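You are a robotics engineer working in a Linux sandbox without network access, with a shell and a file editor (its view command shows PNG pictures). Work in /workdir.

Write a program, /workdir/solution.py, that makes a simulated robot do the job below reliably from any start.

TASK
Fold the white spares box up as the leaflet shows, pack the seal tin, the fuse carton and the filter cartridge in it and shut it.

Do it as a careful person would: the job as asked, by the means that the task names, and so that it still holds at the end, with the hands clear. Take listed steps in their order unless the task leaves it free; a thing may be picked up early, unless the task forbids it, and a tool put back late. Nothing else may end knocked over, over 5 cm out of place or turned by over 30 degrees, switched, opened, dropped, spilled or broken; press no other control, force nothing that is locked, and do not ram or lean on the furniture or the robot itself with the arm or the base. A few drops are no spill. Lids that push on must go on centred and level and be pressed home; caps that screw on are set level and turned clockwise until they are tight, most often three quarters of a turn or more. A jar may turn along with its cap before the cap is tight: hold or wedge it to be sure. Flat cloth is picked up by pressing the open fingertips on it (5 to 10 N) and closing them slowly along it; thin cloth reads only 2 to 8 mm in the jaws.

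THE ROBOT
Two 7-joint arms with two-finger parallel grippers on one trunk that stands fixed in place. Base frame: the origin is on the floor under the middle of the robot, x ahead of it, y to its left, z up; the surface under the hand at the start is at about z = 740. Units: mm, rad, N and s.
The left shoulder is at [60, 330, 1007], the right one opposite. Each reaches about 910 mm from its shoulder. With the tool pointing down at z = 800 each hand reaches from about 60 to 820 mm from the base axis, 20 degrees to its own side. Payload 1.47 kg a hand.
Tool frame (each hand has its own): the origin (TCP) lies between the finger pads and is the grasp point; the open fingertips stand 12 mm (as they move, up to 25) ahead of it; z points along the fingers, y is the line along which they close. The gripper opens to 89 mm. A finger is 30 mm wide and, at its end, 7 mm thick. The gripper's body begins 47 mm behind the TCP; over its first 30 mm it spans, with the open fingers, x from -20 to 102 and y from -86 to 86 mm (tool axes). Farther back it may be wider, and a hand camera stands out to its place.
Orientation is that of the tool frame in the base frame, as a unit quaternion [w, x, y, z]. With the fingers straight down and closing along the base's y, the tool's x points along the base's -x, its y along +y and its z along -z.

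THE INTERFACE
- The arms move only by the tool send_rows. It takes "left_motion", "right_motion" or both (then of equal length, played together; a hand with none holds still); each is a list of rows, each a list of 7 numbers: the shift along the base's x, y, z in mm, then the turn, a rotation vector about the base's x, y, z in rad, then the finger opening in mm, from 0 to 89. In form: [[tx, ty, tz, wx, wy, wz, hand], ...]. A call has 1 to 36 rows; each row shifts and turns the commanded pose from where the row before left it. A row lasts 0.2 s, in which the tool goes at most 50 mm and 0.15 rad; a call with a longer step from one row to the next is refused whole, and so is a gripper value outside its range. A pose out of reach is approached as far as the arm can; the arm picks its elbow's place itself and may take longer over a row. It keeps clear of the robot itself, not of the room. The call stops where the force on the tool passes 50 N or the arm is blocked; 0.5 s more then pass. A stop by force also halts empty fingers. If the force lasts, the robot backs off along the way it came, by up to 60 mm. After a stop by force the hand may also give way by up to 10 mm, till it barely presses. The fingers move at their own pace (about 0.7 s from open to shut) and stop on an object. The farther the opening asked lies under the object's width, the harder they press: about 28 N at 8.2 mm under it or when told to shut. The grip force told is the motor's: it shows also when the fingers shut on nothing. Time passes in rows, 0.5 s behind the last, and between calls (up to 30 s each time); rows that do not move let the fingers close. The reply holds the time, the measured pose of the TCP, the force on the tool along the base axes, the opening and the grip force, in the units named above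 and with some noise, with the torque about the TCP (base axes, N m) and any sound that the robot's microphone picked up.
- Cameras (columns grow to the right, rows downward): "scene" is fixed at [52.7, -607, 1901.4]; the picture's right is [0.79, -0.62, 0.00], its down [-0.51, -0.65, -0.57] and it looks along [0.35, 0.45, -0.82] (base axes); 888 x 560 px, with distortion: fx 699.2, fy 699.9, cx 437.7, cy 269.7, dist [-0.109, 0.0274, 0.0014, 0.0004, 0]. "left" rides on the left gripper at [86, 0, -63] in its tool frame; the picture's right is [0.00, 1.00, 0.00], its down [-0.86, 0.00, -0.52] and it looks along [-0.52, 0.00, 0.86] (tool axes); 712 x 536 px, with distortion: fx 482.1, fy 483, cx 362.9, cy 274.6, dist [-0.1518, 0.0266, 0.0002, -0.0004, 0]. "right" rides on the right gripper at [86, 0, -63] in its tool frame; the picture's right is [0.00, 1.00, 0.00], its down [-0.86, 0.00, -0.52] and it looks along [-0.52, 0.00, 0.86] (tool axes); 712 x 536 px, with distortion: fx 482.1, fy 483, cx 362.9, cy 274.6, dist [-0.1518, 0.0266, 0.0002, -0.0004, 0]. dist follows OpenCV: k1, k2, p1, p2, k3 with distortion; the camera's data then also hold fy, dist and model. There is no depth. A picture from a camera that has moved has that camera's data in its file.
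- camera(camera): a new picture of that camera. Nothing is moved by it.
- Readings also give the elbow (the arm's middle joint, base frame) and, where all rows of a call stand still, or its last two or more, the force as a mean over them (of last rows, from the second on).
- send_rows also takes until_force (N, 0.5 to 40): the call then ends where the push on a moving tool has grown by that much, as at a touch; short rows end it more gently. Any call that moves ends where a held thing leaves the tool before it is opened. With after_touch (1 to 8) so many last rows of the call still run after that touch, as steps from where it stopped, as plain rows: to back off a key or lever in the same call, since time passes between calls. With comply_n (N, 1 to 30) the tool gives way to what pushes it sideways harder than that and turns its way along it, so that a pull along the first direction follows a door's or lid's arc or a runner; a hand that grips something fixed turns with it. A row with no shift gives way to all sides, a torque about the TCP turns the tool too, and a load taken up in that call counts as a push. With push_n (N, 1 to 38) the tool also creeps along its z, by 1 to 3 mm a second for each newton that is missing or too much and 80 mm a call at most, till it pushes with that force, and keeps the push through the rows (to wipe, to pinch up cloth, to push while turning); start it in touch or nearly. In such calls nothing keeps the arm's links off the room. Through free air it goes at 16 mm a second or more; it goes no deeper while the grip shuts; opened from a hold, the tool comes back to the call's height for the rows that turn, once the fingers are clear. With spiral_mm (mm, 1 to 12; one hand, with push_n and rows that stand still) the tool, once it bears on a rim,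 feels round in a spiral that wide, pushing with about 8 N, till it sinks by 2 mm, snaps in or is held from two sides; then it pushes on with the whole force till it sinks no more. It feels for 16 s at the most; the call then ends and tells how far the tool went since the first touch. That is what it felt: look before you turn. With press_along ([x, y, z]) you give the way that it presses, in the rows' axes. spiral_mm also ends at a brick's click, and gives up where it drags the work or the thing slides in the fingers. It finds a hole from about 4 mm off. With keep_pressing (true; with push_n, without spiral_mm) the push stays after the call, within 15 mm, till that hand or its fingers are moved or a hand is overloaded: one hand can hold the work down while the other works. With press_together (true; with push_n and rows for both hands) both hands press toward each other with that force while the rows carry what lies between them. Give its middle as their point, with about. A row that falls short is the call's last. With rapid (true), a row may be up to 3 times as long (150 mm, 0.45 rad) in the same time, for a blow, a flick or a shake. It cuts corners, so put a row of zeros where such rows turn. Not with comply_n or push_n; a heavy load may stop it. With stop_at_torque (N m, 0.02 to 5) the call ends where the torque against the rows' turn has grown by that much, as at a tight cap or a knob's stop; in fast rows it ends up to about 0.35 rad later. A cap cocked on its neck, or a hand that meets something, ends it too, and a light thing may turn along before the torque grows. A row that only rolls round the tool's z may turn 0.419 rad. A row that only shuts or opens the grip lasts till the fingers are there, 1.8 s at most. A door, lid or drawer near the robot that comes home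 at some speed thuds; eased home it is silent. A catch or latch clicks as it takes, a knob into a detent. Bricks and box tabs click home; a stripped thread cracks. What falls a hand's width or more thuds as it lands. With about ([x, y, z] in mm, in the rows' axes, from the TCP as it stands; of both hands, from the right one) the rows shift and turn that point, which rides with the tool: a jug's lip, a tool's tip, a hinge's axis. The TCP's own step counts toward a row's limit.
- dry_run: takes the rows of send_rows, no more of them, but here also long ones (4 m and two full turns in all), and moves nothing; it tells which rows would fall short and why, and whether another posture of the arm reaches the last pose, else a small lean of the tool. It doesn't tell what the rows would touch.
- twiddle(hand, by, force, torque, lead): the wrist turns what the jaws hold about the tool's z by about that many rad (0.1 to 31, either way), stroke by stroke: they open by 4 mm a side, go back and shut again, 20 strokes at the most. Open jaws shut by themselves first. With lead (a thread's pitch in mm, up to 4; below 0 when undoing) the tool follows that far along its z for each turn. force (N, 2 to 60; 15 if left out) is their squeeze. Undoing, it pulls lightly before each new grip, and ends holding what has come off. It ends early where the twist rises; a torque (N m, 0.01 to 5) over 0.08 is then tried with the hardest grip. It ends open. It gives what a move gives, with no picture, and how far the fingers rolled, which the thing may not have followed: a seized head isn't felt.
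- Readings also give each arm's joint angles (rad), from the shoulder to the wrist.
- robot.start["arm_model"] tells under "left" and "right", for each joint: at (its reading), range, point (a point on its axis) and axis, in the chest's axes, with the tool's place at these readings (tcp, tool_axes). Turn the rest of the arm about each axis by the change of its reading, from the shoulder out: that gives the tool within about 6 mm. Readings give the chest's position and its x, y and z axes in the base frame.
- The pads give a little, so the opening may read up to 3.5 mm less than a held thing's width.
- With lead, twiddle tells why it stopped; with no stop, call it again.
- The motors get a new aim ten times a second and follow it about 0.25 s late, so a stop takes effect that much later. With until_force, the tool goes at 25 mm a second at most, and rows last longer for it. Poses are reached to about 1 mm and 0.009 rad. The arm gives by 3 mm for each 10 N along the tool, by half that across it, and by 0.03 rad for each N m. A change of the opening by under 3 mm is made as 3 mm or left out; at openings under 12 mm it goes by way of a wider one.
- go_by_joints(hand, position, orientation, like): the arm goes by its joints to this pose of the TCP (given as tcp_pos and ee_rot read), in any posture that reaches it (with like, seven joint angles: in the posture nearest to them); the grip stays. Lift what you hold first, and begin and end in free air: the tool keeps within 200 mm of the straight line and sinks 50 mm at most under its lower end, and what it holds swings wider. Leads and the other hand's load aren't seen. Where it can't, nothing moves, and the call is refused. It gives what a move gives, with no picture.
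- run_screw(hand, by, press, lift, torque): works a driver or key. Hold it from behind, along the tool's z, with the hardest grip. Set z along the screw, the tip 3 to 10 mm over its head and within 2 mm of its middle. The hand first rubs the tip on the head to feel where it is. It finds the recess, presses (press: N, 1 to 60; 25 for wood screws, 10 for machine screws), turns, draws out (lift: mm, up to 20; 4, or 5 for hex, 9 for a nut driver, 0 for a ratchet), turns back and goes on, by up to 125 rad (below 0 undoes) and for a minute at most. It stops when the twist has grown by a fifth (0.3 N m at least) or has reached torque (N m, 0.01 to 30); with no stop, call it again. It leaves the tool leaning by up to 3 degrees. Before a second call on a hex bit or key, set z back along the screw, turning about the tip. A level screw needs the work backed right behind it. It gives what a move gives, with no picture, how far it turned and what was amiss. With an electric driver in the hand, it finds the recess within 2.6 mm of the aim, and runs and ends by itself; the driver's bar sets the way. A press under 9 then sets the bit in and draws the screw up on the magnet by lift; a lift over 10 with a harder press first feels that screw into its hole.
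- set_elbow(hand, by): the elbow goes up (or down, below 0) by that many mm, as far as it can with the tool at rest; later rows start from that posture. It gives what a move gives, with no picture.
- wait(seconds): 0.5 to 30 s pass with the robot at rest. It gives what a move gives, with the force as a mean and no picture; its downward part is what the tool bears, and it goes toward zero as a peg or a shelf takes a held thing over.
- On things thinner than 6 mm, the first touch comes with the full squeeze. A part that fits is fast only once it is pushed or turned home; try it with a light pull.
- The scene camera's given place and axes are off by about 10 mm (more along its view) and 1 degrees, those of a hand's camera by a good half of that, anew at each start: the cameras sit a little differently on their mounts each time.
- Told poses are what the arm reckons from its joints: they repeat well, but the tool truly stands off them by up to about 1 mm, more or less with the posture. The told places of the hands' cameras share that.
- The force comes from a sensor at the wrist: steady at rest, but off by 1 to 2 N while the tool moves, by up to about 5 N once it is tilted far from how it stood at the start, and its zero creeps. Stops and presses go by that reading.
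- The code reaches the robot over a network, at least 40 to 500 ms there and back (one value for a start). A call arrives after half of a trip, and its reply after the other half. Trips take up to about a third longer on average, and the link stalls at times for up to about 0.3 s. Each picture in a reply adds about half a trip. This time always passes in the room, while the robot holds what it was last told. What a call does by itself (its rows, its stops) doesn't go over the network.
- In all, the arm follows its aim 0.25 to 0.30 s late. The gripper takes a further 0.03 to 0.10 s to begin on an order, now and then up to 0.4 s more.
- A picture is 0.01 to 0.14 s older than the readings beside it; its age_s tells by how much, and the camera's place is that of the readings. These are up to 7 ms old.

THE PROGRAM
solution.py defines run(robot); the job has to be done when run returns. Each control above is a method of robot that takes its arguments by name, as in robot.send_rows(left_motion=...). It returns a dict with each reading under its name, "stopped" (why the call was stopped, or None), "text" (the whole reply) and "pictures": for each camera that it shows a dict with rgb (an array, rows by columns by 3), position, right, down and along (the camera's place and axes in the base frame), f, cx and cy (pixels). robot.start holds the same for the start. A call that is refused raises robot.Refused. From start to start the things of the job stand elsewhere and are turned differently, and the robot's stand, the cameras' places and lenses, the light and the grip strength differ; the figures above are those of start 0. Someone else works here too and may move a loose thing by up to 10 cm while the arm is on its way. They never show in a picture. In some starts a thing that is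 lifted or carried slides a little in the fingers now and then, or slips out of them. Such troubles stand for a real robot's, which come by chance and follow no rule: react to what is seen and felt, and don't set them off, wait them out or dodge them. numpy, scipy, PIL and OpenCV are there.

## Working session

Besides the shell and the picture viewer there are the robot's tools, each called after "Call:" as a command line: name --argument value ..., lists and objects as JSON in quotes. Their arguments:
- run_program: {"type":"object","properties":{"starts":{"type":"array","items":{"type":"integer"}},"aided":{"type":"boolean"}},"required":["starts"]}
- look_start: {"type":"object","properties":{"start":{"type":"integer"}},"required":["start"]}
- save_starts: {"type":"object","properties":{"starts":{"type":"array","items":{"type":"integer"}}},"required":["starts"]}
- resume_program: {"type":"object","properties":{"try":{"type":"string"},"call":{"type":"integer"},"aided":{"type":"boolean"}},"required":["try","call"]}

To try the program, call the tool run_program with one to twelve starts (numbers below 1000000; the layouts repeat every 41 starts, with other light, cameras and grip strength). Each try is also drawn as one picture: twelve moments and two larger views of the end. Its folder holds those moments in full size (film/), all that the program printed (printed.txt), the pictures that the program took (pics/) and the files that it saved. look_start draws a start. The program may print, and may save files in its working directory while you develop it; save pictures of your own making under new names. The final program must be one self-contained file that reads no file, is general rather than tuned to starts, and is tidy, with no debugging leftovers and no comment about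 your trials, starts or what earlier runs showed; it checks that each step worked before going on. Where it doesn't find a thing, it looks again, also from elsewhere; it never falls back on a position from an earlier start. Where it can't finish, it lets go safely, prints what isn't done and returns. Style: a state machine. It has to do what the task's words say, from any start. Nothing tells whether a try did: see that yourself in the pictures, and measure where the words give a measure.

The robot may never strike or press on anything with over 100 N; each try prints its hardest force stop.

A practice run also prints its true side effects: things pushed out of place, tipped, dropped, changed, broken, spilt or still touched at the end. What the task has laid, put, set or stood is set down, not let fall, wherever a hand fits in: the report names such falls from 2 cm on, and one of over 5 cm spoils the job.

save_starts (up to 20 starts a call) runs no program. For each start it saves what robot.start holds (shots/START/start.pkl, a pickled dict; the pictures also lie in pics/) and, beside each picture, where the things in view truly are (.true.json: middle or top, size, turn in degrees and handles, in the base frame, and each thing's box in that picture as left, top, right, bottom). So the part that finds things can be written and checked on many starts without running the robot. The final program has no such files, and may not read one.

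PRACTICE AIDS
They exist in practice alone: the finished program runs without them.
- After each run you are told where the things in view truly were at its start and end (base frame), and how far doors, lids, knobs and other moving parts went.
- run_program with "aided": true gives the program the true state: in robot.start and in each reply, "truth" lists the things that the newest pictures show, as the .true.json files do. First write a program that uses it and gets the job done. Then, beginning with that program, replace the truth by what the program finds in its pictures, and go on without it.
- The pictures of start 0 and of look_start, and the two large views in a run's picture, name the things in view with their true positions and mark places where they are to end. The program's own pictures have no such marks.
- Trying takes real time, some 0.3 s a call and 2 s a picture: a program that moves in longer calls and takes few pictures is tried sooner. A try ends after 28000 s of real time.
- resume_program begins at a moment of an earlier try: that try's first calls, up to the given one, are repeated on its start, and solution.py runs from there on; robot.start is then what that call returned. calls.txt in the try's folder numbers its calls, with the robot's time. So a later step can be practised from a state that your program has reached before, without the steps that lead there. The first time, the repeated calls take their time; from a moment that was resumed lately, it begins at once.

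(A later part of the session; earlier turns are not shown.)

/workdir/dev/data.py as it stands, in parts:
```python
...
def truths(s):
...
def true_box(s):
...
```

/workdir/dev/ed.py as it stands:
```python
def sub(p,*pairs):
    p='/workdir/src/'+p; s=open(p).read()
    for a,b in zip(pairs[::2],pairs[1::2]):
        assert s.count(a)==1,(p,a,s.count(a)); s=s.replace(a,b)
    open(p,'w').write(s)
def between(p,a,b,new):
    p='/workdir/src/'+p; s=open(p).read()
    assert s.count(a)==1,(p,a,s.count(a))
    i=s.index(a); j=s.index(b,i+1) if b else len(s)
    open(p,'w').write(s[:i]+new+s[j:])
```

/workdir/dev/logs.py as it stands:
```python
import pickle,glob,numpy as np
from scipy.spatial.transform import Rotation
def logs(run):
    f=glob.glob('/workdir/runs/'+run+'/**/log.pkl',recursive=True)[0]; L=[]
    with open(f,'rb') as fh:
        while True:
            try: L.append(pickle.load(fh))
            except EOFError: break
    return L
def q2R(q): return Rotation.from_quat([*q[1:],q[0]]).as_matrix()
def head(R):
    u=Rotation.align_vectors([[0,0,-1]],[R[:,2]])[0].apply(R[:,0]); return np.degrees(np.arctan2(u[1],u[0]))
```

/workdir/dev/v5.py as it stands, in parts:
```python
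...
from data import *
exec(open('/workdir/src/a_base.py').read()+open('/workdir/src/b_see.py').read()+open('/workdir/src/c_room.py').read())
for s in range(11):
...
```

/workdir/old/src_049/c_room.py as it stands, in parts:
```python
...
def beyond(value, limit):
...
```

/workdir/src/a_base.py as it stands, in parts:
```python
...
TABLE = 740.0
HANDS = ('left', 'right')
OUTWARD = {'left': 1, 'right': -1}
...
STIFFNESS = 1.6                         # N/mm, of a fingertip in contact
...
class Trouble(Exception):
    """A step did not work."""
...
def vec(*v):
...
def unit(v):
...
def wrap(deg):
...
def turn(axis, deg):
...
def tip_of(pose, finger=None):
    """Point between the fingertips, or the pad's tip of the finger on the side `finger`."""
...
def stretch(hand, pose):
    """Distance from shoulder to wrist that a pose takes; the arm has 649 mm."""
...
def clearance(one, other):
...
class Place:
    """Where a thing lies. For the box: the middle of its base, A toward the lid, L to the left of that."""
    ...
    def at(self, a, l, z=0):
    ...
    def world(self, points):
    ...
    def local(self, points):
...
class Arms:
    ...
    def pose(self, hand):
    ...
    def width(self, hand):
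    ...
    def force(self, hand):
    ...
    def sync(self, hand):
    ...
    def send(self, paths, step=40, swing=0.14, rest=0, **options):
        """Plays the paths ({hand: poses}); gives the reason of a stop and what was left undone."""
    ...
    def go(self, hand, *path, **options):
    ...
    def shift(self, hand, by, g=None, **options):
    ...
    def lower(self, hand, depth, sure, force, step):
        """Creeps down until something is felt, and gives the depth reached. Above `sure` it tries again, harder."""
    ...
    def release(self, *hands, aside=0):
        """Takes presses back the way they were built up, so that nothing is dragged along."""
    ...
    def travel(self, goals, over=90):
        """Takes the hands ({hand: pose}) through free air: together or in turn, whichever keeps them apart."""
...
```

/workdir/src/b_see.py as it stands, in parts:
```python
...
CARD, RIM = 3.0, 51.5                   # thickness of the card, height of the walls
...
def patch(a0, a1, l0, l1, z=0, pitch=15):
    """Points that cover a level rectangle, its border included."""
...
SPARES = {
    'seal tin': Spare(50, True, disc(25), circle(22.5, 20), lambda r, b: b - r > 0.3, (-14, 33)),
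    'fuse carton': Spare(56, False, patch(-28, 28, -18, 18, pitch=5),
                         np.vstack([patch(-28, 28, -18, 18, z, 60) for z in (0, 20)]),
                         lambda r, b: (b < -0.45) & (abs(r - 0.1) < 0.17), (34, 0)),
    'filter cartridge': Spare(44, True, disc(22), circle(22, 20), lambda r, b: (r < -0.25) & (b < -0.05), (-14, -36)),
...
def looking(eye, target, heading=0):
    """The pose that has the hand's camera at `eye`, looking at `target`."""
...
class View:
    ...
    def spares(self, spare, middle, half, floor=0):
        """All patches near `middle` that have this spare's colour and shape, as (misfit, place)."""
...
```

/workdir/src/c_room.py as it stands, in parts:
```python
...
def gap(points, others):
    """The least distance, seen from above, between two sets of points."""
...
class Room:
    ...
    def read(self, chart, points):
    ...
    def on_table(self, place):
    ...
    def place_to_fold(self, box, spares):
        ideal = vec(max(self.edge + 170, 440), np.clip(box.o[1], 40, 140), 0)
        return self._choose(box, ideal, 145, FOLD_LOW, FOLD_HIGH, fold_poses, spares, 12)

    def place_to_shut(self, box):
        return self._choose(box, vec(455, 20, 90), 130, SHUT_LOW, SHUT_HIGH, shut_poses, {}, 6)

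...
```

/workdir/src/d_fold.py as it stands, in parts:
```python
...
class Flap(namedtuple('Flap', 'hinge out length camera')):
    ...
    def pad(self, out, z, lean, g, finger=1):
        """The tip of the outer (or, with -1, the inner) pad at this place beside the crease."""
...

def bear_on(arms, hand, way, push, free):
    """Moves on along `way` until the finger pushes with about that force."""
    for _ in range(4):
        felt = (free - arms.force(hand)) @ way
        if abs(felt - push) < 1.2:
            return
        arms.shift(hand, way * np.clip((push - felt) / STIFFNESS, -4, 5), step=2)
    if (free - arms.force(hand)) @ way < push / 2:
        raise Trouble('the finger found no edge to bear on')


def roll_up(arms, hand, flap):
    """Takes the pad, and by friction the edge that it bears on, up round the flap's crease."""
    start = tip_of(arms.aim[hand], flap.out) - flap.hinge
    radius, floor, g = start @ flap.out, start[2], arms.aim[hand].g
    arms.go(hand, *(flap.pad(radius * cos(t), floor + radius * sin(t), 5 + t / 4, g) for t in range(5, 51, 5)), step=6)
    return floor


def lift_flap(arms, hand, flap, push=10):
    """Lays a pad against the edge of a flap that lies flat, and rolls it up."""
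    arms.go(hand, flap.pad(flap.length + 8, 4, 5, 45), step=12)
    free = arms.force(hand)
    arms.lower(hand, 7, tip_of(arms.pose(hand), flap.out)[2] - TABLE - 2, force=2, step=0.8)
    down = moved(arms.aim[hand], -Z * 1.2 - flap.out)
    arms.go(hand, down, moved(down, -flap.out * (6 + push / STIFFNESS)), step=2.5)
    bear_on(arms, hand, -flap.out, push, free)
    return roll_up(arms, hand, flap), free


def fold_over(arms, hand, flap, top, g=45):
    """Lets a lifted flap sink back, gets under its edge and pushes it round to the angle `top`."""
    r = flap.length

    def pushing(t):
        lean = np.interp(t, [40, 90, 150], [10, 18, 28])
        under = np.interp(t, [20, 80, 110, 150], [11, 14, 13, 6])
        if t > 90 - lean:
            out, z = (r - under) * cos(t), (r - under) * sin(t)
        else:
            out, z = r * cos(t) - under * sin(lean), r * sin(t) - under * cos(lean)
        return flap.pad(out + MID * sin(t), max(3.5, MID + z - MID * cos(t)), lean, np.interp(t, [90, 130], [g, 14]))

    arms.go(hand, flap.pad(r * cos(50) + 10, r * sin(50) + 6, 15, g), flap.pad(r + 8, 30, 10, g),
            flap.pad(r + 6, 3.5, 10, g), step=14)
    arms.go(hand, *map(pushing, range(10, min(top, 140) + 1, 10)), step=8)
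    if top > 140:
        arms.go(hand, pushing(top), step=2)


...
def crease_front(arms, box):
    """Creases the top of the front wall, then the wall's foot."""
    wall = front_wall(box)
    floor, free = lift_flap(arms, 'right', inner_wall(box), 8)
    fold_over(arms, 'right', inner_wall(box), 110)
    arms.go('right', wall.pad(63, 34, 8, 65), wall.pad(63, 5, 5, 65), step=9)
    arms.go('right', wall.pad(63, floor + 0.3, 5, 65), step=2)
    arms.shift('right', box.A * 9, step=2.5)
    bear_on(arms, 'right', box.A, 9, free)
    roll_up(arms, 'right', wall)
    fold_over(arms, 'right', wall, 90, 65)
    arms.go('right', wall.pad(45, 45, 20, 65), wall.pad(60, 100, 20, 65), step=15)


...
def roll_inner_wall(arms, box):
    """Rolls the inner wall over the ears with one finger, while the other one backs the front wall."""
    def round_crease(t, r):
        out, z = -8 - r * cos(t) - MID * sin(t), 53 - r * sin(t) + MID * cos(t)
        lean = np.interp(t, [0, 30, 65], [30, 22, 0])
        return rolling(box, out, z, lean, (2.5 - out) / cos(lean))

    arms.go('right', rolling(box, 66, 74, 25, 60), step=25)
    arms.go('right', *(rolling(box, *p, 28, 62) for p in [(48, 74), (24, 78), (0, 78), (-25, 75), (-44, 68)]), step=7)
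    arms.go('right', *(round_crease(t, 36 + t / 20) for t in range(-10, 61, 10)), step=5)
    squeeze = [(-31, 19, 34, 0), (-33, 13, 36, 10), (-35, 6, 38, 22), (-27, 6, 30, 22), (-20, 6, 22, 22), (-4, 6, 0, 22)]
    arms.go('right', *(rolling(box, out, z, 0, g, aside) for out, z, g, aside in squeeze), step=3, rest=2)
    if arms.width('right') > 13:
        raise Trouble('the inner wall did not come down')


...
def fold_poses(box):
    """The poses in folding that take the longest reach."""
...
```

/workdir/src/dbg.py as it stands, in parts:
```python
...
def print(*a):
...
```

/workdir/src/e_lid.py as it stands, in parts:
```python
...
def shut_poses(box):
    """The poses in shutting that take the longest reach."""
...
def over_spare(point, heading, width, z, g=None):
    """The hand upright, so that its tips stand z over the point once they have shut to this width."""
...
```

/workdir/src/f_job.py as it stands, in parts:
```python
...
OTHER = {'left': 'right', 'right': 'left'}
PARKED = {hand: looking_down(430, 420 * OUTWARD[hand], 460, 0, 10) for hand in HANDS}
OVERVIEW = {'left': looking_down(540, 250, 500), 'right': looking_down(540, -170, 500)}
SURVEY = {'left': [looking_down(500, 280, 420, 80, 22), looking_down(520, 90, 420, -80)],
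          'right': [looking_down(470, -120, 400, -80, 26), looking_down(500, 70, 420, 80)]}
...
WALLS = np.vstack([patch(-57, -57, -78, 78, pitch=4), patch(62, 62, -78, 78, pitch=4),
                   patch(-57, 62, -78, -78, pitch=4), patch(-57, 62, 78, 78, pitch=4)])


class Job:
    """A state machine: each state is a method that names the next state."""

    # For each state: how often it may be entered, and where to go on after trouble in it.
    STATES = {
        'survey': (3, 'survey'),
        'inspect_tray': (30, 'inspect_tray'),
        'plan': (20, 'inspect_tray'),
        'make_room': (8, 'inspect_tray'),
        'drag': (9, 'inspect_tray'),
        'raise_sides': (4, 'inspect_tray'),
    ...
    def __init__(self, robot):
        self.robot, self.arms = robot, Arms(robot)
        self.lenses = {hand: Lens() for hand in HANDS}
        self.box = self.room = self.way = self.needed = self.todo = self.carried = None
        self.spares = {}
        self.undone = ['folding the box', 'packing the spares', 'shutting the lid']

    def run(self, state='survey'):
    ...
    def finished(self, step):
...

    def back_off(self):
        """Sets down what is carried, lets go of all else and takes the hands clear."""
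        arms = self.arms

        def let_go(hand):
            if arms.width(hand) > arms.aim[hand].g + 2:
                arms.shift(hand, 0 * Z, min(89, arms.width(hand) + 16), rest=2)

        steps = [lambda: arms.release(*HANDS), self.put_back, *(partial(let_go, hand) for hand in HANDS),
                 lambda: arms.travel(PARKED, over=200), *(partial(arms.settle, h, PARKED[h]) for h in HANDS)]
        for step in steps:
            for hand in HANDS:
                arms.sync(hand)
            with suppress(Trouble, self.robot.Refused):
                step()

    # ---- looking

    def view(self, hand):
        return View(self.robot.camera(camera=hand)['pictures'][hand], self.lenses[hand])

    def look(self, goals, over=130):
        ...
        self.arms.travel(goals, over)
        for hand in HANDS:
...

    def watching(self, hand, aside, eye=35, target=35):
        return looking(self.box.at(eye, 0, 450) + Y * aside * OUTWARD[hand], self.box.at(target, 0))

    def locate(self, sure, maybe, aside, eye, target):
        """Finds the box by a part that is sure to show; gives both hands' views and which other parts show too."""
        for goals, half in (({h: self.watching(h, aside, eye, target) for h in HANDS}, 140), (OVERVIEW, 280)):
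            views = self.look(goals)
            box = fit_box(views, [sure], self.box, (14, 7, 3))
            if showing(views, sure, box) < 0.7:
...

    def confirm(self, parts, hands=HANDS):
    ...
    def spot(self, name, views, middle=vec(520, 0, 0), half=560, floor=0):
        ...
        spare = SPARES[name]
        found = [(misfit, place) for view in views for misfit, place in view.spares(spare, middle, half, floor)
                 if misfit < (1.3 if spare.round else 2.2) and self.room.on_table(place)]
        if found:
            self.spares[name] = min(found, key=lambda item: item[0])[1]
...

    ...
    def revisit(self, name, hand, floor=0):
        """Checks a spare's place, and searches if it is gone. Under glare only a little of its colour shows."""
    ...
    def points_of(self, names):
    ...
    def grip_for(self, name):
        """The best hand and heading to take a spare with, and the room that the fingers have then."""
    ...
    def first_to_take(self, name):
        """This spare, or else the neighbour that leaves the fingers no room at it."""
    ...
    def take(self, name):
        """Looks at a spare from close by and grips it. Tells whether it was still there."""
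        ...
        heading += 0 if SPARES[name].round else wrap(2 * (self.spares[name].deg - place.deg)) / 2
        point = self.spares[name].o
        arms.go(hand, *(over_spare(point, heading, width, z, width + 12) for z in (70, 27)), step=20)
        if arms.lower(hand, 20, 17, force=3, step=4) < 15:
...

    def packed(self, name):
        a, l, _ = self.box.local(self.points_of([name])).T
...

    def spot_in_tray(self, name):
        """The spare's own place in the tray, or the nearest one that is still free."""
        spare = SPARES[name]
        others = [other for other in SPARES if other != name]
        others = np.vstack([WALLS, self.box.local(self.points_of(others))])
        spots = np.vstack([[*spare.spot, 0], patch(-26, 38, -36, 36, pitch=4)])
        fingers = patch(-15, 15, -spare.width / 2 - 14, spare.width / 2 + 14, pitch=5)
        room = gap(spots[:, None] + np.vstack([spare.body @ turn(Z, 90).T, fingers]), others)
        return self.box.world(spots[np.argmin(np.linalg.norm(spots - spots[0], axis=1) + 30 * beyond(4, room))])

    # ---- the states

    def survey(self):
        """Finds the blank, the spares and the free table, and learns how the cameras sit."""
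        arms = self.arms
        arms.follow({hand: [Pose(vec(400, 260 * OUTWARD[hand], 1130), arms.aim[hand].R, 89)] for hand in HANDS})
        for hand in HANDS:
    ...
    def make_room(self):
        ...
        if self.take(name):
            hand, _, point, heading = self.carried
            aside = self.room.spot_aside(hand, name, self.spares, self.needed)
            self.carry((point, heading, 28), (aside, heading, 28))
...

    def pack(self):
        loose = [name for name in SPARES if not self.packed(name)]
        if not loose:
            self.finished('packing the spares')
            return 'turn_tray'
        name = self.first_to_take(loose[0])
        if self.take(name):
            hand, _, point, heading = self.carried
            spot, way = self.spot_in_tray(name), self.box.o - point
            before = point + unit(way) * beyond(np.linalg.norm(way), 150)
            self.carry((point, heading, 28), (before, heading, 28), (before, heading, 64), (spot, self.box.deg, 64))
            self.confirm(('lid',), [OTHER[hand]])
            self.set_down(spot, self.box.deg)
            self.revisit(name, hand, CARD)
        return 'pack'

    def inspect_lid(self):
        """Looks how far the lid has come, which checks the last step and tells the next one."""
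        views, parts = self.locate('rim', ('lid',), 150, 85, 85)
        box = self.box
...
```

```bash
cd /workdir; python dev/log.py 063_start9 136 180 | cut -c1-200; echo; python dev/log.py 063_start5 130 170 | cut -c1-200
```

```text
137 t281 raise_front.travel |l 32,-1,26 f=-1,-0,0 w0.0 |r -155,0,28 f=1,0,0 w44.9   | 
140 t283 hold.shift |l 33,0,13 f=-1,0,-0 w0.0   | 
141 t285 hold.press |l 34,-1,3 f=-7,4,23 w0.0   | @518,74,2
142 t286 hold.press |l 34,-1,3 f=-2,1,26 w0.0   | 
143 t288 crease_front.lift_flap |r -157,-0,7 f=1,1,0 w44.9   | 
144 t290 lift_flap.lower |r -156,-1,1 f=1,0,0 w44.9 STOP  | 
145 t292 crease_front.lift_flap |r -149,0,1 f=-8,-1,5 w46.5   | 
146 t294 lift_flap.roll_up |r -149,0,10 f=-1,1,0 w45.3 STOP  | FW=3 IW=1 WT=2 @519,74,2
147 t297 lift_flap.roll_up |r -133,1,43 f=-10,-3,6 w47.1   | IW=27 WT=20 @520,74,2
148 t299 crease_front.fold_over |r -154,-0,7 f=1,0,0 w44.9   | IW=9 WT=5
149 t303 crease_front.fold_over |r -94,0,45 f=-4,-0,1 w30.8   | FW=41 IW=14 WT=14
150 t305 raise_front.crease_front |r -99,0,11 f=-4,-1,5 w66.5   | FW=7 IW=36 WT=26
151 t307 raise_front.crease_front |r -98,1,4 f=-4,0,4 w66.5   | IW=44
152 t308 crease_front.shift |r -89,1,3 f=-4,0,4 w66.0   | IW=58
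153 t310 bear_on.shift |r -89,1,3 f=-6,0,4 w66.5   | IW=59
154 t310 bear_on.shift |r -88,1,3 f=-8,-0,4 w67.2   | 
155 t314 crease_front.roll_up |r -69,0,47 f=-4,1,1 w66.0   | FW=47 IW=30 WT=14
156 t316 crease_front.fold_over |r -99,-0,11 f=-2,1,2 w65.5   | FW=9 IW=42 WT=15
157 t320 crease_front.fold_over |r -37,-1,57 f=-2,-0,1 w65.5   | FW=85 IW=30 LFE=88 LS=76 RFE=88 RS=77 WT=12
158 t322 raise_front.crease_front |r -96,-1,111 f=1,0,0 w65.1   | FW=40 LFE=82 RFE=81
159 t324 travel.release |l 33,0,10 f=-1,-0,-0 w0.0   | @517,75,2
160 t328 look.travel |l -75,96,340 f=-0,-0,-0 w88.8 |r -84,-93,341 f=0,0,1 w88.8   | 
161 t330 look.settle |l -75,97,340 f=-0,0,0 w88.8   | 
162 t331 look.settle |r -85,-93,341 f=1,0,1 w88.8   | 
165 t337 roll_front.travel |l 67,0,79 f=-1,-0,-0 w88.8 |r -160,-24,99 f=1,0,0 w58.9   | 
167 t339 roll_front.hold_sides |l 68,-1,60 f=-1,-0,0 w88.8   | 
168 t341 roll_front.hold_sides |l 69,-0,50 f=-1,0,1 w66.5   | LBE=80 LS=86 RBE=80 RS=84
169 t343 hold_sides.press |l 70,0,43 f=-1,1,7 w68.3   | FW=38 LFE=88 LS=92 RFE=87 RS=91 TILT1
170 t344 roll_front.roll_inner_wall |r -160,-25,61 f=0,-0,0 w58.9   | RBE=79 RFE=88 RS=92
171 t349 roll_front.roll_inner_wall |r -50,-25,54 f=-1,1,3 w62.3   | FW=90 IW=54 LBE=82 LFE=90 RBE=82 RFE=90 WT=24
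172 t352 roll_front.roll_inner_wall |r -54,-25,20 f=-1,-0,4 w30.8   | FW=89 IW=120 LBE=83 RBE=83 WT=27 @518,75,2
173 t355 roll_front.roll_inner_wall |r -63,-25,10 f=-1,-0,0 w16.8   | FW=91 IW=130 RBE=84 WT=40 @514,73,3 TILT1
174 t357 back_off.release |l 68,-1,41 f=-1,-0,2 w69.9 STOP  | IW=125 RBE=85 WT=52 @518,73,2
175 t358 back_off.release |l 70,-1,44 f=0,-0,2 w69.9   | IW=122 LBE=82 RBE=84 WT=57
176 t360 let_go.shift |r -63,-25,10 f=2,0,0 w25.5   | FW=89 IW=118 LBE=76 RBE=79 WT=43 @513,73,2
177 t364 back_off.travel |l -126,351,357 f=-0,-0,-0 w87.6 |r -165,-489,359 f=1,-0,0 w88.3  thud | RS=78 @477,-77,-23 cart@748,-227,10
178 t365 back_off.settle |l -125,350,359 f=-1,-0,-0 w87.6   | 
179 t370 back_off.settle |r -164,-489,359 f=0,-0,1 w88.3   | 
180 t374 look.travel |l -77,96,340 f=-0,0,-0 w87.6 |r -85,-92,340 f=1,-0,1 w88.3   | FW=50 IW=72 LFE=82 LS=78 RFE=82 WT=27

130 t255 hold.shift |l 33,0,12 f=0,-0,0 w0.0   | 
131 t256 hold.press |l 34,-0,3 f=-9,5,27 w0.0   | @473,101,-2
132 t258 hold.press |l 34,-0,3 f=-1,-1,24 w0.0   | 
133 t259 crease_front.lift_flap |r -156,-1,6 f=0,0,0 w44.5   | 
134 t261 lift_flap.lower |r -156,-0,1 f=-0,-0,0 w44.5 STOP  | 
135 t263 crease_front.lift_flap |r -147,-0,1 f=-6,-2,4 w45.9   | 
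136 t264 bear_on.shift |r -147,-0,0 f=-7,-2,5 w46.2   | 
137 t266 lift_flap.roll_up |r -147,-0,9 f=-2,1,-0 w44.9 STOP  | FW=3 IW=1 WT=2
138 t268 lift_flap.roll_up |r -133,1,42 f=-10,-2,5 w46.9   | IW=23 WT=22
139 t270 crease_front.fold_over |r -153,0,8 f=0,0,0 w44.5   | IW=7 WT=6
140 t274 crease_front.fold_over |r -93,1,46 f=-3,-0,1 w30.3   | FW=10 IW=24 WT=73
141 t277 raise_front.crease_front |r -96,-0,9 f=-1,0,1 w65.3   | FW=2 IW=15 WT=53
142 t278 raise_front.crease_front |r -96,-0,3 f=-3,0,4 w65.3   | IW=16 WT=55
143 t280 crease_front.shift |r -88,0,3 f=-3,-0,4 w65.6   | IW=19 WT=64
144 t281 bear_on.shift |r -85,0,3 f=-3,0,3 w65.3   | IW=20 WT=66
145 t282 bear_on.shift |r -84,0,3 f=-6,-0,4 w66.3   | WT=67 @474,101,-2
146 t283 bear_on.shift |r -84,0,3 f=-8,-1,4 w66.6   | IW=19
147 t286 crease_front.roll_up |r -68,0,43 f=-6,0,2 w66.3   | FW=44 IW=10 WT=36
148 t288 crease_front.fold_over |r -98,0,10 f=-0,0,0 w64.9   | FW=17 IW=11 WT=37
149 t292 crease_front.fold_over |r -37,0,58 f=-3,0,2 w65.6   | FW=84 IW=10 LBE=81 LFE=88 LS=77 RFE=88 RS=74 WT=35
150 t294 raise_front.crease_front |r -95,-0,113 f=0,0,-1 w64.9   | FW=40 LFE=82 RFE=79
151 t295 travel.release |l 33,1,12 f=0,0,-0 w0.0   | FW=39 @472,102,-2
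152 t300 look.travel |l -83,94,341 f=0,1,0 w88.7 |r -75,-95,340 f=1,1,-0 w87.0   | 
153 t302 look.settle |l -84,93,341 f=-1,1,0 w88.7   | 
154 t303 look.settle |r -77,-95,340 f=1,1,0 w87.0   | 
157 t308 roll_front.travel |l 68,0,80 f=-0,0,1 w88.7 |r -160,-25,98 f=1,1,-0 w60.5   | 
159 t310 roll_front.hold_sides |l 68,0,60 f=-0,1,-0 w88.7   | 
160 t312 roll_front.hold_sides |l 69,0,50 f=0,-0,2 w69.4   | FW=38 LBE=80 LS=87 RBE=79 RS=84
161 t314 hold_sides.press |l 70,1,43 f=0,1,6 w72.1   | FW=36 LFE=88 LS=92 RBE=78 RFE=88 RS=92
162 t315 roll_front.roll_inner_wall |r -159,-26,62 f=1,1,-0 w60.5   | @471,102,-2
163 t320 roll_front.roll_inner_wall |r -50,-26,54 f=-1,1,1 w60.5   | FW=90 IW=16 LBE=86 LFE=90 RBE=83 RFE=90 WT=57 @472,102,-2
164 t322 roll_front.roll_inner_wall |r -53,-25,22 f=0,-1,4 w30.3   | FW=88 IW=54 WT=90 @471,102,-2
165 t326 roll_front.roll_inner_wall |r -64,-26,12 f=-3,-1,3 w9.2   | FW=90 IW=110 LBE=85 RBE=86 RS=91 WT=70 @470,102,-2
166 t328 press_tabs.release |l 69,-0,42 f=0,0,2 w70.7 STOP  | LBE=84 RBE=88 RS=88 @471,102,-2
167 t329 press_tabs.release |l 69,1,58 f=0,0,0 w69.7   | LBE=82 RBE=80
168 t330 roll_front.press_tabs |l 69,0,90 f=0,0,-0 w88.7   | 
169 t334 roll_front.press_tabs |l -62,52,68 f=-0,1,-0 w0.0   | WT=71
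170 t335 press_tabs.press |l -61,52,63 f=-8,2,26 w0.0  click, click | IW=101 LS=91 RS=89 WT=80
```

```bash
cd /workdir; cat dev/data.py dev/logs.py; ls dev shots | head -80; ls runs | tail -30
```

```text
import sys,glob,json,numpy as np
sys.path.insert(0,'/workdir/dev')
from cam import load
from logs import logs
def pics(run,skip0=True):
    out=[]
    for f in sorted(glob.glob('/workdir/runs/%s/pics/*.png'%run)):
        n=f.split('/')[-1]
        if 'scene' in n or (skip0 and n.startswith('000')): continue
        out.append((n[4:-4],load(f),n))
    return out
def truths(s):
    T={}
    for f in glob.glob('/workdir/shots/%d/pics/*.true.json'%s):
        for t in json.load(open(f))['things']: T[t['name']]=t
    return T
def true_box(s):
    T=truths(s); b=T['white spares box']; y=np.radians(b['yaw']+90); c=np.array(b['centre'][:2])
    M={'front wall':(-92.2,0),'left side':(0,107),'right side':(0,-107),'back wall':(92,0),'wall top':(-121.3,0),'inner wall':(-149.6,0),'left front ear':(-92,107),'right front ear':(-92,-107),'left back ear':(92,107),'right back ear':(92,-107),'lid':(179.2,0),'right lid wing':(182,-96),'left lid wing':(182,96),'':(0,0)}
    A=[];B=[]
    for k,v in M.items():
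        n=('white spares box '+k).strip()
        if n in T: A.append(v); B.append(T[n]['centre'][:2])
    A=np.array(A,float);B=np.array(B,float); a=A-A.mean(0); b=B-B.mean(0)
    th=np.arctan2((a[:,0]*b[:,1]-a[:,1]*b[:,0]).sum(),(a*b).sum()); R=np.array([[np.cos(th),-np.sin(th)],[np.sin(th),np.cos(th)]])
    o=B.mean(0)-R@A.mean(0)
    return o[0],o[1],np.degrees(th)
import pickle,glob,numpy as np
from scipy.spatial.transform import Rotation
def logs(run):
    f=glob.glob('/workdir/runs/'+run+'/**/log.pkl',recursive=True)[0]; L=[]
    with open(f,'rb') as fh:
        while True:
            try: L.append(pickle.load(fh))
            except EOFError: break
    return L
def q2R(q): return Rotation.from_quat([*q[1:],q[0]]).as_matrix()
def head(R):
    u=Rotation.align_vectors([[0,0,-1]],[R[:,2]])[0].apply(R[:,0]); return np.degrees(np.arctan2(u[1],u[0]))
dev:
cam.py
clear.py
data.py
e1.py
e2.py
e3.py
e4.py
e5.py
e6.py
e7.py
ed.py
flaps.py
g1.py
g2.py
geo.py
layouts.py
lg.py
lib.py
log.py
log0.py
logs.py
m.py
mk.sh
ops.py
r.py
res.py
rv.py
sum.sh
t.py
tab.py
v1.py
v2.py
v3.py
v4.py
v5.py
v6.py

shots:
0
1
10
11
12
13
14
15
16
17
18
19
2
20
21
22
23
24
25
26
27
28
29
3
4
5
6
7
8
9
049_start0
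049_start8
050_start0
050_start1
050_start2
050_start4
051_start0
051_start1
051_start2
051_start4
052_start0
052_start1
052_start2
052_start4
053_start0
054_start0
055_start0
056_start4
057_start4
058_start4
059_start4
060_start4
061_start2
062_start4
063_start0
063_start1
063_start2
063_start3
063_start5
063_start9
```

```bash
cd /workdir; cat dev/layouts.py | head -40; cat > tmp/t1.py <<'E'
exec(open('/workdir/dev/rv.py').read())
for x in (500,530,550,570,590):
  for y in (40,90,140):
    b=Place(x,y,0); print(x,y,[int(stretch(h,p)) for h,p in fold_poses(b)])
for x in (455,480,500,520):
  for y in (-30,20,70):
    b=Place(x,y,90); print(x,y,[int(stretch(h,p)) for h,p in shut_poses(b)])
for s in range(30):
    T=truths(s); x,y,d=true_box(s); t=[n for n in T if 'table' in n or 'bench' in n]
    print(s,'%.0f %.0f %.0f'%(x,y,wrap(d)),[(n,T[n]['centre'][0]-T[n]['size'][0]/2,T[n]['size']) for n in t][:1])
E
python tmp/t1.py
```

```text
import json,glob,numpy as np,cv2
half=[(-174.5,0),(-174.5,75),(-124,81),(-121,84),(-121,119),(-103,129),(0,131),(103,129),(121,119),(121,84),(123,76),(139,99),(168,118),(214,118),(230,76),(237,71),(279,60),(279,0)]
out=np.array(half+[(a,-l) for a,l in half[::-1]])
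W=np.full((5*270,6*300,3),255,np.uint8)
for s in range(30):
    T={}
    for f in glob.glob(f'shots/{s}/pics/*.true.json'):
        d=json.load(open(f)); d=d if isinstance(d,list) else d.get('things',d)
        for t in d: T[t['name']]=t
    im=np.full((270,300,3),245,np.uint8)
    P=lambda x,y:(int(150-(y-50)*0.27),int(270-(x-100)*0.27))
    cv2.line(im,P(100,0),P(1100,0),(200,200,200),1)
    for x in (300,500,700,900): cv2.line(im,P(x,-600),P(x,700),(220,220,220),1)
    b=T.get('white spares box')
    if b:
        th=np.radians(b['yaw']+90); R=np.array([[np.cos(th),-np.sin(th)],[np.sin(th),np.cos(th)]])
        q=out@R.T+b['centre'][:2]; cv2.polylines(im,[np.array([P(*v) for v in q])],True,(0,0,0),1)
        cv2.putText(im,f"{s}: {b['centre'][0]:.0f},{b['centre'][1]:.0f},{(b['yaw']+90+180)%360-180:.0f}",(3,12),0,0.42,(0,0,0))
    for n,t in T.items():
        if n.startswith('white spares') or 'centre' not in t: continue
        col={'seal tin':(255,0,0),'fuse carton':(0,190,220),'filter cartridge':(0,160,0)}.get(n,(90,90,160))
        sz=t.get('size',[30,30]); c=t['centre']; th=np.radians(t.get('yaw',0)); R=np.array([[np.cos(th),-np.sin(th)],[np.sin(th),np.cos(th)]])
        q=np.array([[1,1],[1,-1],[-1,-1],[-1,1]])*np.array(sz[:2])/2@R.T+c[:2]
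        cv2.polylines(im,[np.array([P(*v) for v in q])],True,col,1)
    cv2.rectangle(im,(0,0),(299,269),(0,0,0),1)
    W[s//6*270:s//6*270+270,s%6*300:s%6*300+300]=im
cv2.imwrite('tmp/layouts.png',W)
500 40 [486, 485, 428, 498, 507, 394, 606, 575, 444, 530]
500 90 [485, 477, 455, 510, 526, 378, 586, 555, 478, 561]
500 140 [489, 474, 485, 527, 548, 368, 570, 538, 515, 595]
530 40 [516, 515, 455, 527, 536, 422, 633, 602, 467, 553]
530 90 [515, 507, 480, 539, 553, 408, 614, 582, 500, 584]
530 140 [518, 504, 509, 555, 575, 398, 599, 566, 535, 617]
550 40 [536, 534, 472, 546, 555, 441, 651, 620, 482, 569]
550 90 [535, 527, 497, 558, 572, 427, 633, 601, 515, 599]
550 140 [538, 524, 525, 573, 593, 418, 618, 585, 549, 631]
570 40 [556, 554, 490, 566, 574, 460, 670, 638, 498, 586]
570 90 [555, 547, 514, 577, 590, 446, 652, 619, 530, 615]
570 140 [558, 544, 541, 592, 611, 438, 638, 604, 563, 646]
590 40 [576, 574, 508, 586, 593, 479, 688, 656, 514, 602]
590 90 [575, 567, 531, 597, 609, 466, 671, 638, 545, 631]
590 140 [578, 564, 558, 611, 629, 457, 657, 623, 578, 662]
455 -30 [425, 439, 401, 474, 356]
455 20 [457, 464, 428, 461, 337]
455 70 [492, 492, 459, 452, 325]
480 -30 [444, 461, 422, 498, 378]
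480 20 [476, 485, 448, 486, 361]
480 70 [510, 512, 477, 477, 350]
500 -30 [460, 478, 439, 517, 397]
500 20 [491, 502, 464, 505, 380]
500 70 [524, 528, 492, 497, 369]
520 -30 [477, 496, 456, 536, 415]
520 20 [506, 519, 480, 525, 400]
520 70 [539, 544, 508, 517, 389]
0 449 150 6 []
1 455 159 -14 []
2 550 147 -9 []
3 635 233 -157 []
4 506 108 -18 []
5 455 99 -8 []
6 564 133 -15 []
7 473 129 7 []
8 552 152 -16 []
9 577 -41 46 []
10 529 168 -16 []
11 446 20 5 []
12 482 100 -17 []
13 384 -74 29 []
14 530 95 25 []
15 441 52 -11 []
16 522 93 5 []
17 484 144 18 []
18 460 173 6 []
19 497 161 -13 []
20 580 123 156 []
21 385 100 2 []
22 521 235 14 []
23 530 201 4 []
24 420 84 -18 []
25 493 204 3 []
26 539 55 -2 []
27 505 71 26 []
28 569 183 -5 []
29 490 116 18 []
```

```bash
cd /workdir; python dev/log.py 063_start0 140 170 | cut -c1-220; python - <<'E'
import sys,glob; sys.path.insert(0,'/workdir/dev')
from logs import *
import os
for d in sorted(glob.glob('/workdir/runs/0[56]*')):
    run=d.split('/')[-1]
    try: L=logs(run)
    except Exception as e: continue
    c=0
    for n,name,kw,r in L:
        if 'carry' in r['stack']:
            c+='set_down' not in r['stack']
            if r.get('stopped'): print(run,n,r['stack'],r['stopped'],len(kw.get('left_motion',kw.get('right_motion'))))
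    print(run,c)
E
```

```text
140 t306 roll_front.press_tabs |r -63,-25,75 f=1,0,0 w32.4   | IW=94 WT=85
141 t308 press_tabs.release |l -62,53,77 f=1,-1,0 w0.0   | FW=89 @450,152,6
142 t313 look.travel |l -70,97,340 f=0,-1,-1 w88.5 |r -91,-90,341 f=0,0,1 w88.9   | 
143 t314 look.settle |l -70,98,339 f=0,-1,-1 w88.5   | 
144 t318 look.settle |r -91,-91,341 f=0,1,0 w88.9   | 
147 t323 take.travel |l 25,225,359 f=1,-1,-0 w88.5 |r 78,-205,80 f=0,0,1 w73.3   | 
150 t325 pack.take |r 76,-205,29 f=-0,0,0 w62.4   | 
151 t327 take.lower |r 76,-206,9 f=0,0,0 w62.4   | 
152 t329 take.shift |r 77,-206,7 f=0,0,0 w48.8   | tin@551,-43,10
153 t333 pack.carry |r -14,33,70 f=0,-0,0 w48.8   | tin@435,185,73
155 t335 set_down.carry |r -15,33,35 f=-0,0,1 w48.8   | tin@434,185,38
156 t338 set_down.lower |r -14,33,10 f=0,0,1 w48.8 STOP  | tin@435,185,13
157 t340 set_down.shift |r -14,33,12 f=0,0,0 w56.9   | 
158 t342 pack.set_down |r -15,33,101 f=0,-0,0 w88.9   | 
161 t346 take.travel |l 25,225,358 f=1,-1,-0 w88.5 |r -42,-266,81 f=0,0,0 w80.0   | 
163 t348 pack.take |r -43,-268,29 f=0,0,0 w67.9   | 
164 t350 take.lower |r -42,-268,9 f=0,0,0 w67.9   | 
165 t352 take.shift |r -42,-269,7 f=0,-0,1 w56.2   | cart@438,-119,10
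166 t356 pack.carry |r 35,-2,69 f=0,0,0 w46.8 STOP  | FW=90 cart@451,139,23
167 t361 back_off.travel |l -46,274,358 f=-0,-1,-0 w88.5 |r -137,-561,359 f=0,0,1 w88.9   | 
168 t362 back_off.settle |l -45,274,358 f=-0,-1,-0 w88.9   | 
169 t364 back_off.settle |r -137,-561,359 f=-0,0,1 w88.9   | 
170 t368 look.travel |l -70,98,340 f=0,-1,-1 w88.5 |r -91,-90,341 f=0,1,1 w88.9   | 
050_start0 0
050_start1 1
050_start2 0
050_start4 0
051_start0 0
051_start1 0
051_start2 3
051_start4 1
052_start0 0
052_start1 0
052_start2 3
052_start4 3
053_start0 0
054_start0 0
055_start0 0
056_start4 0
057_start4 0
058_start4 0
059_start4 0
060_start4 0
061_start2 0
062_start4 0
063_start0 166 ['pack', 'carry'] stopped in row 17 (right hand): the held thing left the tool; the commanded pose is now the measured one 17
063_start0 10
063_start1 0
063_start2 3
063_start3 1
063_start5 4
063_start9 4
```

```bash
cd /workdir; cp -r src old/src_063; cat > tmp/ed1.py <<'E'
exec(open('/workdir/dev/ed.py').read())
between('d_fold.py','def bear_on(','def roll_up(','''def bear_on(arms, hand, way, push, free):
    """Moves on along `way` until the finger pushes with about that force, and only lightly on the table."""
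    for _ in range(4):
        felt = arms.force(hand) - free
        missing = push + felt @ way
        if abs(missing) < 1.2 and felt[2] < 8:
            return
        arms.shift(hand, way * np.clip(missing / STIFFNESS, -4, 5) + Z * beyond(felt[2], 6) / 5, step=2)
    if (free - arms.force(hand)) @ way < push / 2:
        raise Trouble('the finger found no edge to bear on')


''')
sub('d_fold.py','''for t in range(5, 51, 5)), step=6)
    return floor
''','''for t in range(5, 51, 5)), step=6)
''')
between('d_fold.py','def lift_flap(','def fold_over(','''def lift_flap(arms, hand, flap, push=10):
    """Lays a pad against the edge of a flap that lies flat, and rolls it up. Gives the table's height and no-load force.

    The pad comes up to the flap just above the table, so that it cannot hook under the table's own edge.
    """
    arms.go(hand, flap.pad(flap.length + 8, 4, 5, 45), step=12)
    free = arms.force(hand)
    arms.lower(hand, 7, tip_of(arms.pose(hand), flap.out)[2] - TABLE - 2, force=2, step=0.8)
    floor = max(0.5, tip_of(arms.pose(hand), flap.out)[2] - TABLE)
    approach = [(8, 1), (-1.5, 1), (1 - push / STIFFNESS, -0.8)]
    arms.go(hand, *(flap.pad(flap.length + out, floor + z, 5, 45) for out, z in approach), step=2.5)
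    bear_on(arms, hand, -flap.out, push, free)
    roll_up(arms, hand, flap)
    return floor, free


''')
sub('d_fold.py','wall.pad(63, floor + 0.3, 5, 65)','wall.pad(63, floor - 0.9, 5, 65)')
sub('d_fold.py',"if arms.width('right') > 13:","if arms.width('right') > 21:")
sub('c_room.py','max(self.edge + 170, 440)','max(self.edge + 190, 440)','vec(455, 20, 90), 130,','vec(455, 20, 90), 150,')
between('f_job.py','    def back_off(self):','    # ---- looking','''    def back_off(self):
        """Sets down what is carried, lets go of all else and takes the hands clear; one that holds down goes last."""
        arms = self.arms

        def let_go(hand):
            if hand in arms.strain:
                arms.release(hand)
            elif arms.width(hand) > arms.aim[hand].g + 2:
                arms.shift(hand, 0 * Z, min(89, arms.width(hand) + 20), rest=2)
            arms.shift(hand, Z * beyond(TABLE + 75, tip_of(arms.aim[hand])[2]), step=15)

        steps = [self.put_back, *(partial(let_go, hand) for hand in sorted(HANDS, key=arms.strain.__contains__)),
                 lambda: arms.travel(PARKED, over=200), *(partial(arms.settle, h, PARKED[h]) for h in HANDS)]
        for step in steps:
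            for hand in HANDS:
                arms.sync(hand)
            with suppress(Trouble, self.robot.Refused):
                step()

''')
between('f_job.py','    def watching(self','    def locate(self','''    def watching(self, hand, aside, eye=35, target=35):
        """A look at the box from this hand's side, or from as near to there as the arm reaches with ease."""
        wish = np.maximum(self.box.at(eye, 0, 450) + Y * aside * OUTWARD[hand], (380, -np.inf, 0))
        easy = vec(400, 200 * OUTWARD[hand], wish[2])
        poses = [looking(point, self.box.at(target, 0)) for point in np.linspace(wish, easy, 21)]
        return min(poses, key=lambda pose: beyond(stretch(hand, pose), 590))

''')
E
python tmp/ed1.py; cat > tmp/t1.py <<'E'
exec(open('/workdir/dev/rv.py').read())
j=Job.__new__(Job)
for s in range(30):
    x,y,d=true_box(s); j.box=Place(x,y,d)
    ps={h:j.watching(h,125,-70,35) for h in HANDS}
    print(s,'%.0f %.0f %.0f'%(x,y,wrap(d)),[(p.p.round().tolist(),int(stretch(h,p)),int(stretch(h,looking(j.box.at(-70,0,450)+Y*125*OUTWARD[h],j.box.at(35,0))))) for h,p in ps.items()],int(clearance(*ps.values())))
print([int(stretch(h,OVERVIEW[h])) for h in HANDS],[[int(stretch(h,p)) for p in SURVEY[h]] for h in HANDS])
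E
python tmp/t1.py
```

```text
0 449 150 6 [([361.0, 242.0, 1088.0], 217, 217), ([361.0, 48.0, 1090.0], 358, 357)] 40
1 455 159 -14 [([368.0, 267.0, 1091.0], 218, 218), ([369.0, 73.0, 1088.0], 390, 390)] 41
2 550 147 -9 [([461.0, 251.0, 1090.0], 268, 268), ([462.0, 57.0, 1088.0], 411, 411)] 40
3 635 233 -157 [([640.0, 355.0, 1107.0], 526, 526), ([603.0, 112.0, 1101.0], 580, 663)] 108
4 506 108 -18 [([420.0, 220.0, 1091.0], 247, 247), ([420.0, 26.0, 1087.0], 376, 376)] 42
5 455 99 -8 [([367.0, 202.0, 1090.0], 224, 224), ([367.0, 8.0, 1088.0], 337, 337)] 40
6 564 133 -15 [([476.0, 242.0, 1091.0], 280, 280), ([477.0, 48.0, 1088.0], 416, 416)] 41
7 473 129 7 [([385.0, 220.0, 1088.0], 230, 230), ([384.0, 26.0, 1090.0], 349, 349)] 40
8 552 152 -16 [([464.0, 263.0, 1091.0], 271, 271), ([465.0, 68.0, 1087.0], 425, 425)] 41
9 577 -41 46 [([503.0, 22.0, 1087.0], 407, 407), ([502.0, -174.0, 1096.0], 319, 319)] 49
10 529 168 -16 [([441.0, 278.0, 1091.0], 256, 256), ([442.0, 84.0, 1087.0], 426, 426)] 41
11 446 20 5 [([360.0, 113.0, 1089.0], 260, 257), ([360.0, -81.0, 1090.0], 273, 271)] 40
12 482 100 -17 [([395.0, 211.0, 1091.0], 236, 236), ([396.0, 17.0, 1087.0], 359, 359)] 42
13 384 -74 29 [([346.0, 1.0, 1090.0], 360, 331), ([346.0, -196.0, 1096.0], 248, 209)] 48
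14 530 95 25 [([447.0, 171.0, 1087.0], 285, 285), ([446.0, -23.0, 1092.0], 339, 339)] 43
15 441 52 -11 [([359.0, 158.0, 1090.0], 238, 232), ([359.0, -37.0, 1088.0], 308, 304)] 41
16 522 93 5 [([434.0, 185.0, 1088.0], 264, 264), ([433.0, -9.0, 1089.0], 346, 346)] 40
17 484 144 18 [([398.0, 227.0, 1087.0], 239, 239), ([397.0, 32.0, 1091.0], 354, 354)] 42
18 460 173 6 [([371.0, 265.0, 1088.0], 219, 219), ([371.0, 71.0, 1090.0], 378, 378)] 40
19 497 161 -13 [([409.0, 269.0, 1090.0], 236, 236), ([409.0, 75.0, 1088.0], 404, 404)] 41
20 580 123 156 [([583.0, 204.0, 1104.0], 482, 482), ([584.0, 0.0, 1107.0], 522, 522)] 56
21 385 100 2 [([347.0, 196.0, 1092.0], 253, 210), ([347.0, 0.0, 1092.0], 341, 310)] 44
22 521 235 14 [([434.0, 320.0, 1088.0], 253, 253), ([434.0, 126.0, 1091.0], 440, 440)] 41
23 530 201 4 [([442.0, 295.0, 1088.0], 255, 255), ([442.0, 101.0, 1089.0], 428, 428)] 40
24 420 84 -18 [([354.0, 197.0, 1092.0], 233, 214), ([355.0, 2.0, 1089.0], 344, 330)] 43
25 493 204 3 [([405.0, 299.0, 1089.0], 234, 234), ([404.0, 105.0, 1089.0], 417, 417)] 40
26 539 55 -2 [([450.0, 154.0, 1089.0], 283, 283), ([450.0, -40.0, 1089.0], 339, 339)] 40
27 505 71 26 [([421.0, 147.0, 1087.0], 281, 281), ([420.0, -48.0, 1092.0], 312, 312)] 43
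28 569 183 -5 [([480.0, 284.0, 1089.0], 280, 280), ([480.0, 90.0, 1088.0], 442, 442)] 40
29 490 116 18 [([404.0, 198.0, 1087.0], 250, 250), ([404.0, 4.0, 1091.0], 337, 337)] 42
[400, 420] [[494, 439], [526, 467]]
```

```bash
cd /workdir; cat > tmp/ed2.py <<'E'
exec(open('/workdir/dev/ed.py').read())
sub('f_job.py','''        self.spares = {}
''','''        self.spares = {}
        self.fallen = {}                # spares that have slipped and may lie askew: tries left at taking them again
''','''        found = [(misfit, place) for view in views for misfit, place in view.spares(spare, middle, half, floor)
                 if misfit < (1.3 if spare.round else 2.2) and self.room.on_table(place)]
''','''        limit = 5 if name in self.fallen else 1.3 if spare.round else 2.2
        found = [(misfit, place) for view in views for misfit, place in view.spares(spare, middle, half, floor)
                 if misfit < limit and self.room.on_table(place)]
''','''

class Job:''','''Carried = namedtuple('Carried', 'hand name point heading hang')     # where from, and how far it hangs below the tips


class Job:''')
sub('f_job.py','''pitch=4)])Carried''','''pitch=4)])

Carried''') if 'pitch=4)])Carried' in open('/workdir/src/f_job.py').read() else None
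between('f_job.py','''        point = self.spares[name].o
        arms.go(hand, *(over_spare(point''','    def packed(self','''        point, askew = self.spares[name].o, name in self.fallen
        if askew:
            self.fallen[name] -= 1
        top, highest, slack = (57, 30, 9) if askew else (27, 12, 4.5)
        arms.go(hand, *(over_spare(point, heading, width, z, width + 12) for z in (70, top)), step=20)
        hang = top - arms.lower(hand, top - 7, top - 10, force=3, step=4)
        if hang > highest:
            raise Trouble('the fingers came down on something')
        arms.shift(hand, 0 * Z, width - 9, rest=3)
        if abs(arms.width(hand) - width) > slack:
            raise Trouble('the %s is not between the fingers' % name)
        self.carried = Carried(hand, name, point, heading, max(7, hang))
        return True

    def carry(self, *stations):
        """Takes the spare through these (point, heading, height of its underside)."""
        hand, name, _, _, hang = self.carried
        width = SPARES[name].width
        why, _ = self.arms.send({hand: [over_spare(point, heading, width, z + hang) for point, heading, z in stations]},
                                step=24, swing=0.12)
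        if why:
            self.arms.shift(hand, 0 * Z, rest=1)
        if self.arms.width(hand) < width - 6:
            self.carried, self.fallen[name] = None, 2
            self.spares[name] = Place(*self.arms.pose(hand).p[:2], self.spares[name].deg)
            raise Trouble('the %s slipped out of the fingers' % name)
        if why:
            raise Trouble('the arm was stopped ' + why)

    def set_down(self, point, heading):
        """Lowers the spare until it stands, and lets go."""
        arms, (hand, name, _, _, hang) = self.arms, self.carried
        width = SPARES[name].width
        self.carry((point, heading, 28))
        if arms.lower(hand, 26 + hang, 21, force=2.5, step=2.5) < 11:
            raise Trouble('the %s came down on something' % name)
        arms.shift(hand, 0 * Z, width + 7, rest=2)
        self.carried, self.spares[name] = None, Place(*point[:2], heading + 90)
        self.fallen.pop(name, None)
        arms.go(hand, over_spare(point, heading, width, 60, width + 7), over_spare(point, heading, width, 90, 89), step=20)

    def put_back(self):
        if self.carried:
            hand, _, point, heading, _ = self.carried
            self.carry((vec(*self.arms.aim[hand].p[:2], TABLE), heading, 64), (point, heading, 64))
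            self.set_down(point, heading)

''')
between('f_job.py','    def spot_in_tray(self','    # ---- the states','''    def spot_in_tray(self, name):
        """The spare's own place in the tray, or the nearest one that is still free, and the hand's heading there."""
        spare = SPARES[name]
        others = [other for other in SPARES if other != name]
        others = np.vstack([WALLS, self.box.local(self.points_of(others))])
        spots = np.vstack([[*spare.spot, 0], patch(-30, 38, -48, 48, pitch=4)])
        fingers = patch(-15, 15, -spare.width / 2 - 14, spare.width / 2 + 14, pitch=5)
        choices = []
        for deg in (0, -30, 30, -60, 60, 90):
            room = gap(spots[:, None] + np.vstack([spare.body @ turn(Z, 90).T, fingers]) @ turn(Z, deg).T, others)
            cost = np.linalg.norm(spots - spots[0], axis=1) + 30 * beyond(4, room) + abs(deg) / 3
            choices.append((cost.min(), deg, np.argmin(cost)))
        _, deg, best = min(choices)
        return self.box.world(spots[best]), wrap(2 * (self.box.deg + deg)) / 2

''')
sub('f_job.py','''            hand, _, point, heading = self.carried
            aside''','''            hand, _, point, heading, _ = self.carried
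            aside''')
between('f_job.py','    def pack(self):','    def inspect_lid(self','''    def pack(self):
        """Puts the next spare in its place. One that fell into the tray stays there only if it cannot be taken."""
        loose = [name for name, tries in self.fallen.items() if tries > 0 and self.grip_for(name)[2] > 2]
        loose += [name for name in SPARES if not self.packed(name)]
        if not loose:
            self.finished('packing the spares')
            return 'turn_tray'
        name = self.first_to_take(loose[0])
        if self.take(name):
            hand, _, point, heading, _ = self.carried
            (spot, turned), way = self.spot_in_tray(name), self.box.o - point
            before = point + unit(way) * beyond(np.linalg.norm(way), 150)
            self.carry((point, heading, 28), (before, heading, 28), (before, heading, 64), (spot, turned, 64))
            self.confirm(('lid',), [OTHER[hand]])
            self.set_down(spot, turned)
            self.revisit(name, hand, CARD)
        return 'pack'

''')
E
python tmp/ed2.py; sed -n 1,22p src/f_job.py; cat tmp/x.py tmp/e.py; python dev/res.py 063_start1 109 raise_front; grep -n "inspect_tray\|pack" runs/063_start2/dbg.txt
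```

```text
# ---------------------------------------------------------------- the job

OTHER = {'left': 'right', 'right': 'left'}
PARKED = {hand: looking_down(430, 420 * OUTWARD[hand], 460, 0, 10) for hand in HANDS}
OVERVIEW = {'left': looking_down(540, 250, 500), 'right': looking_down(540, -170, 500)}
SURVEY = {'left': [looking_down(500, 280, 420, 80, 22), looking_down(520, 90, 420, -80)],
          'right': [looking_down(470, -120, 400, -80, 26), looking_down(500, 70, 420, 80)]}
SEARCH = [('right', -40, 80), ('right', -440, -80), ('right', -260, 80), ('left', 420, 80), ('left', 140, -80)]
HAND_HIGH = np.vstack([patch(-50, 50, -86, 86, pitch=50), patch(50, 115, -20, 20, pitch=40)])
WALLS = np.vstack([patch(-57, -57, -78, 78, pitch=4), patch(62, 62, -78, 78, pitch=4),
                   patch(-57, 62, -78, -78, pitch=4), patch(-57, 62, 78, 78, pitch=4)])
Carried = namedtuple('Carried', 'hand name point heading hang')     # where from, and how far it hangs below the tips


class Job:
    """A state machine: each state is a method that names the next state."""

    # For each state: how often it may be entered, and where to go on after trouble in it.
    STATES = {
        'survey': (3, 'survey'),
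def P(tag,*names):
    names=names or ('front wall','wall top','inner wall')
    a=JOB.arms; b=JOB.box
    s=' '.join('%s=%.1f'%(''.join(w[0] for w in n.split()).upper(),TRUTH['white spares box '+n]['now']) for n in names if 'white spares box '+n in TRUTH)
    t=TRUTH['white spares box']
    for h in HANDS: s+=' |%s %s f=%s w%.1f'%(h[0],','.join('%.1f'%v for v in b.local(tip_of(a.pose(h)))),','.join('%.0f'%v for v in a.force(h)@b.R),a.width(h))
    print('#%d'%_calls[0],tag,s,'box %.1f,%.1f,%.1f'%(*b.local(vec(*t['centre']))[:2],wrap(t['yaw']+90-b.deg)),'tilt',t['tilt'],a.read.get('heard','')); a.read.pop('heard',0)
def foot():
    F,W,I=(TRUTH['white spares box '+p]['now'] for p in('front wall','wall top','inner wall'))
    return 'foot %.2f %.2f'%(-66.5-51.5*cos(F)+7*sin(F+W-90)+52*sin(270-F-W-I),1.5+51.5*sin(F)+7*cos(F+W-90)-52*cos(270-F-W-I))
def only(f):
    def go(self,state=None):
        try: f(self,self.arms,self.box)
        except Trouble as e: _print('TROUBLE',e)
    Job.run=go
def trace(arms,*names,extra=lambda:''):
    note=arms.note
    def n2(r):
        r=note(r); P(traceback.extract_stack()[-4].name[:9]+extra(),*names); return r
    arms.note=n2
LID=('back wall','lid','lid flap','left lid wing','right lid wing')
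_r=Job.run
def _go(self,state):
    trace(self.arms,*LID); _r(self,state)
Job.run=_go
4:inspect_tray #30 t55 err -0,-1,0.0 
7:inspect_tray #47 t80 err 0,-0,0.0 
10:inspect_tray #86 t148 err 1,-1,0.3 @443,160,-2
12:inspect_tray #126 t230 err 1,-0,0.3 @443,160,-2
14:inspect_tray #154 t280 err 1,-1,0.1 FW=39 @443,161,-2
17:inspect_tray #179 t337 err 1,-1,0.4 
18:pack #193 t360  
19:pack #206 t380  
20:pack #218 t401  
21:pack #218 t401  
30:The box is folded, packed and shut.
```

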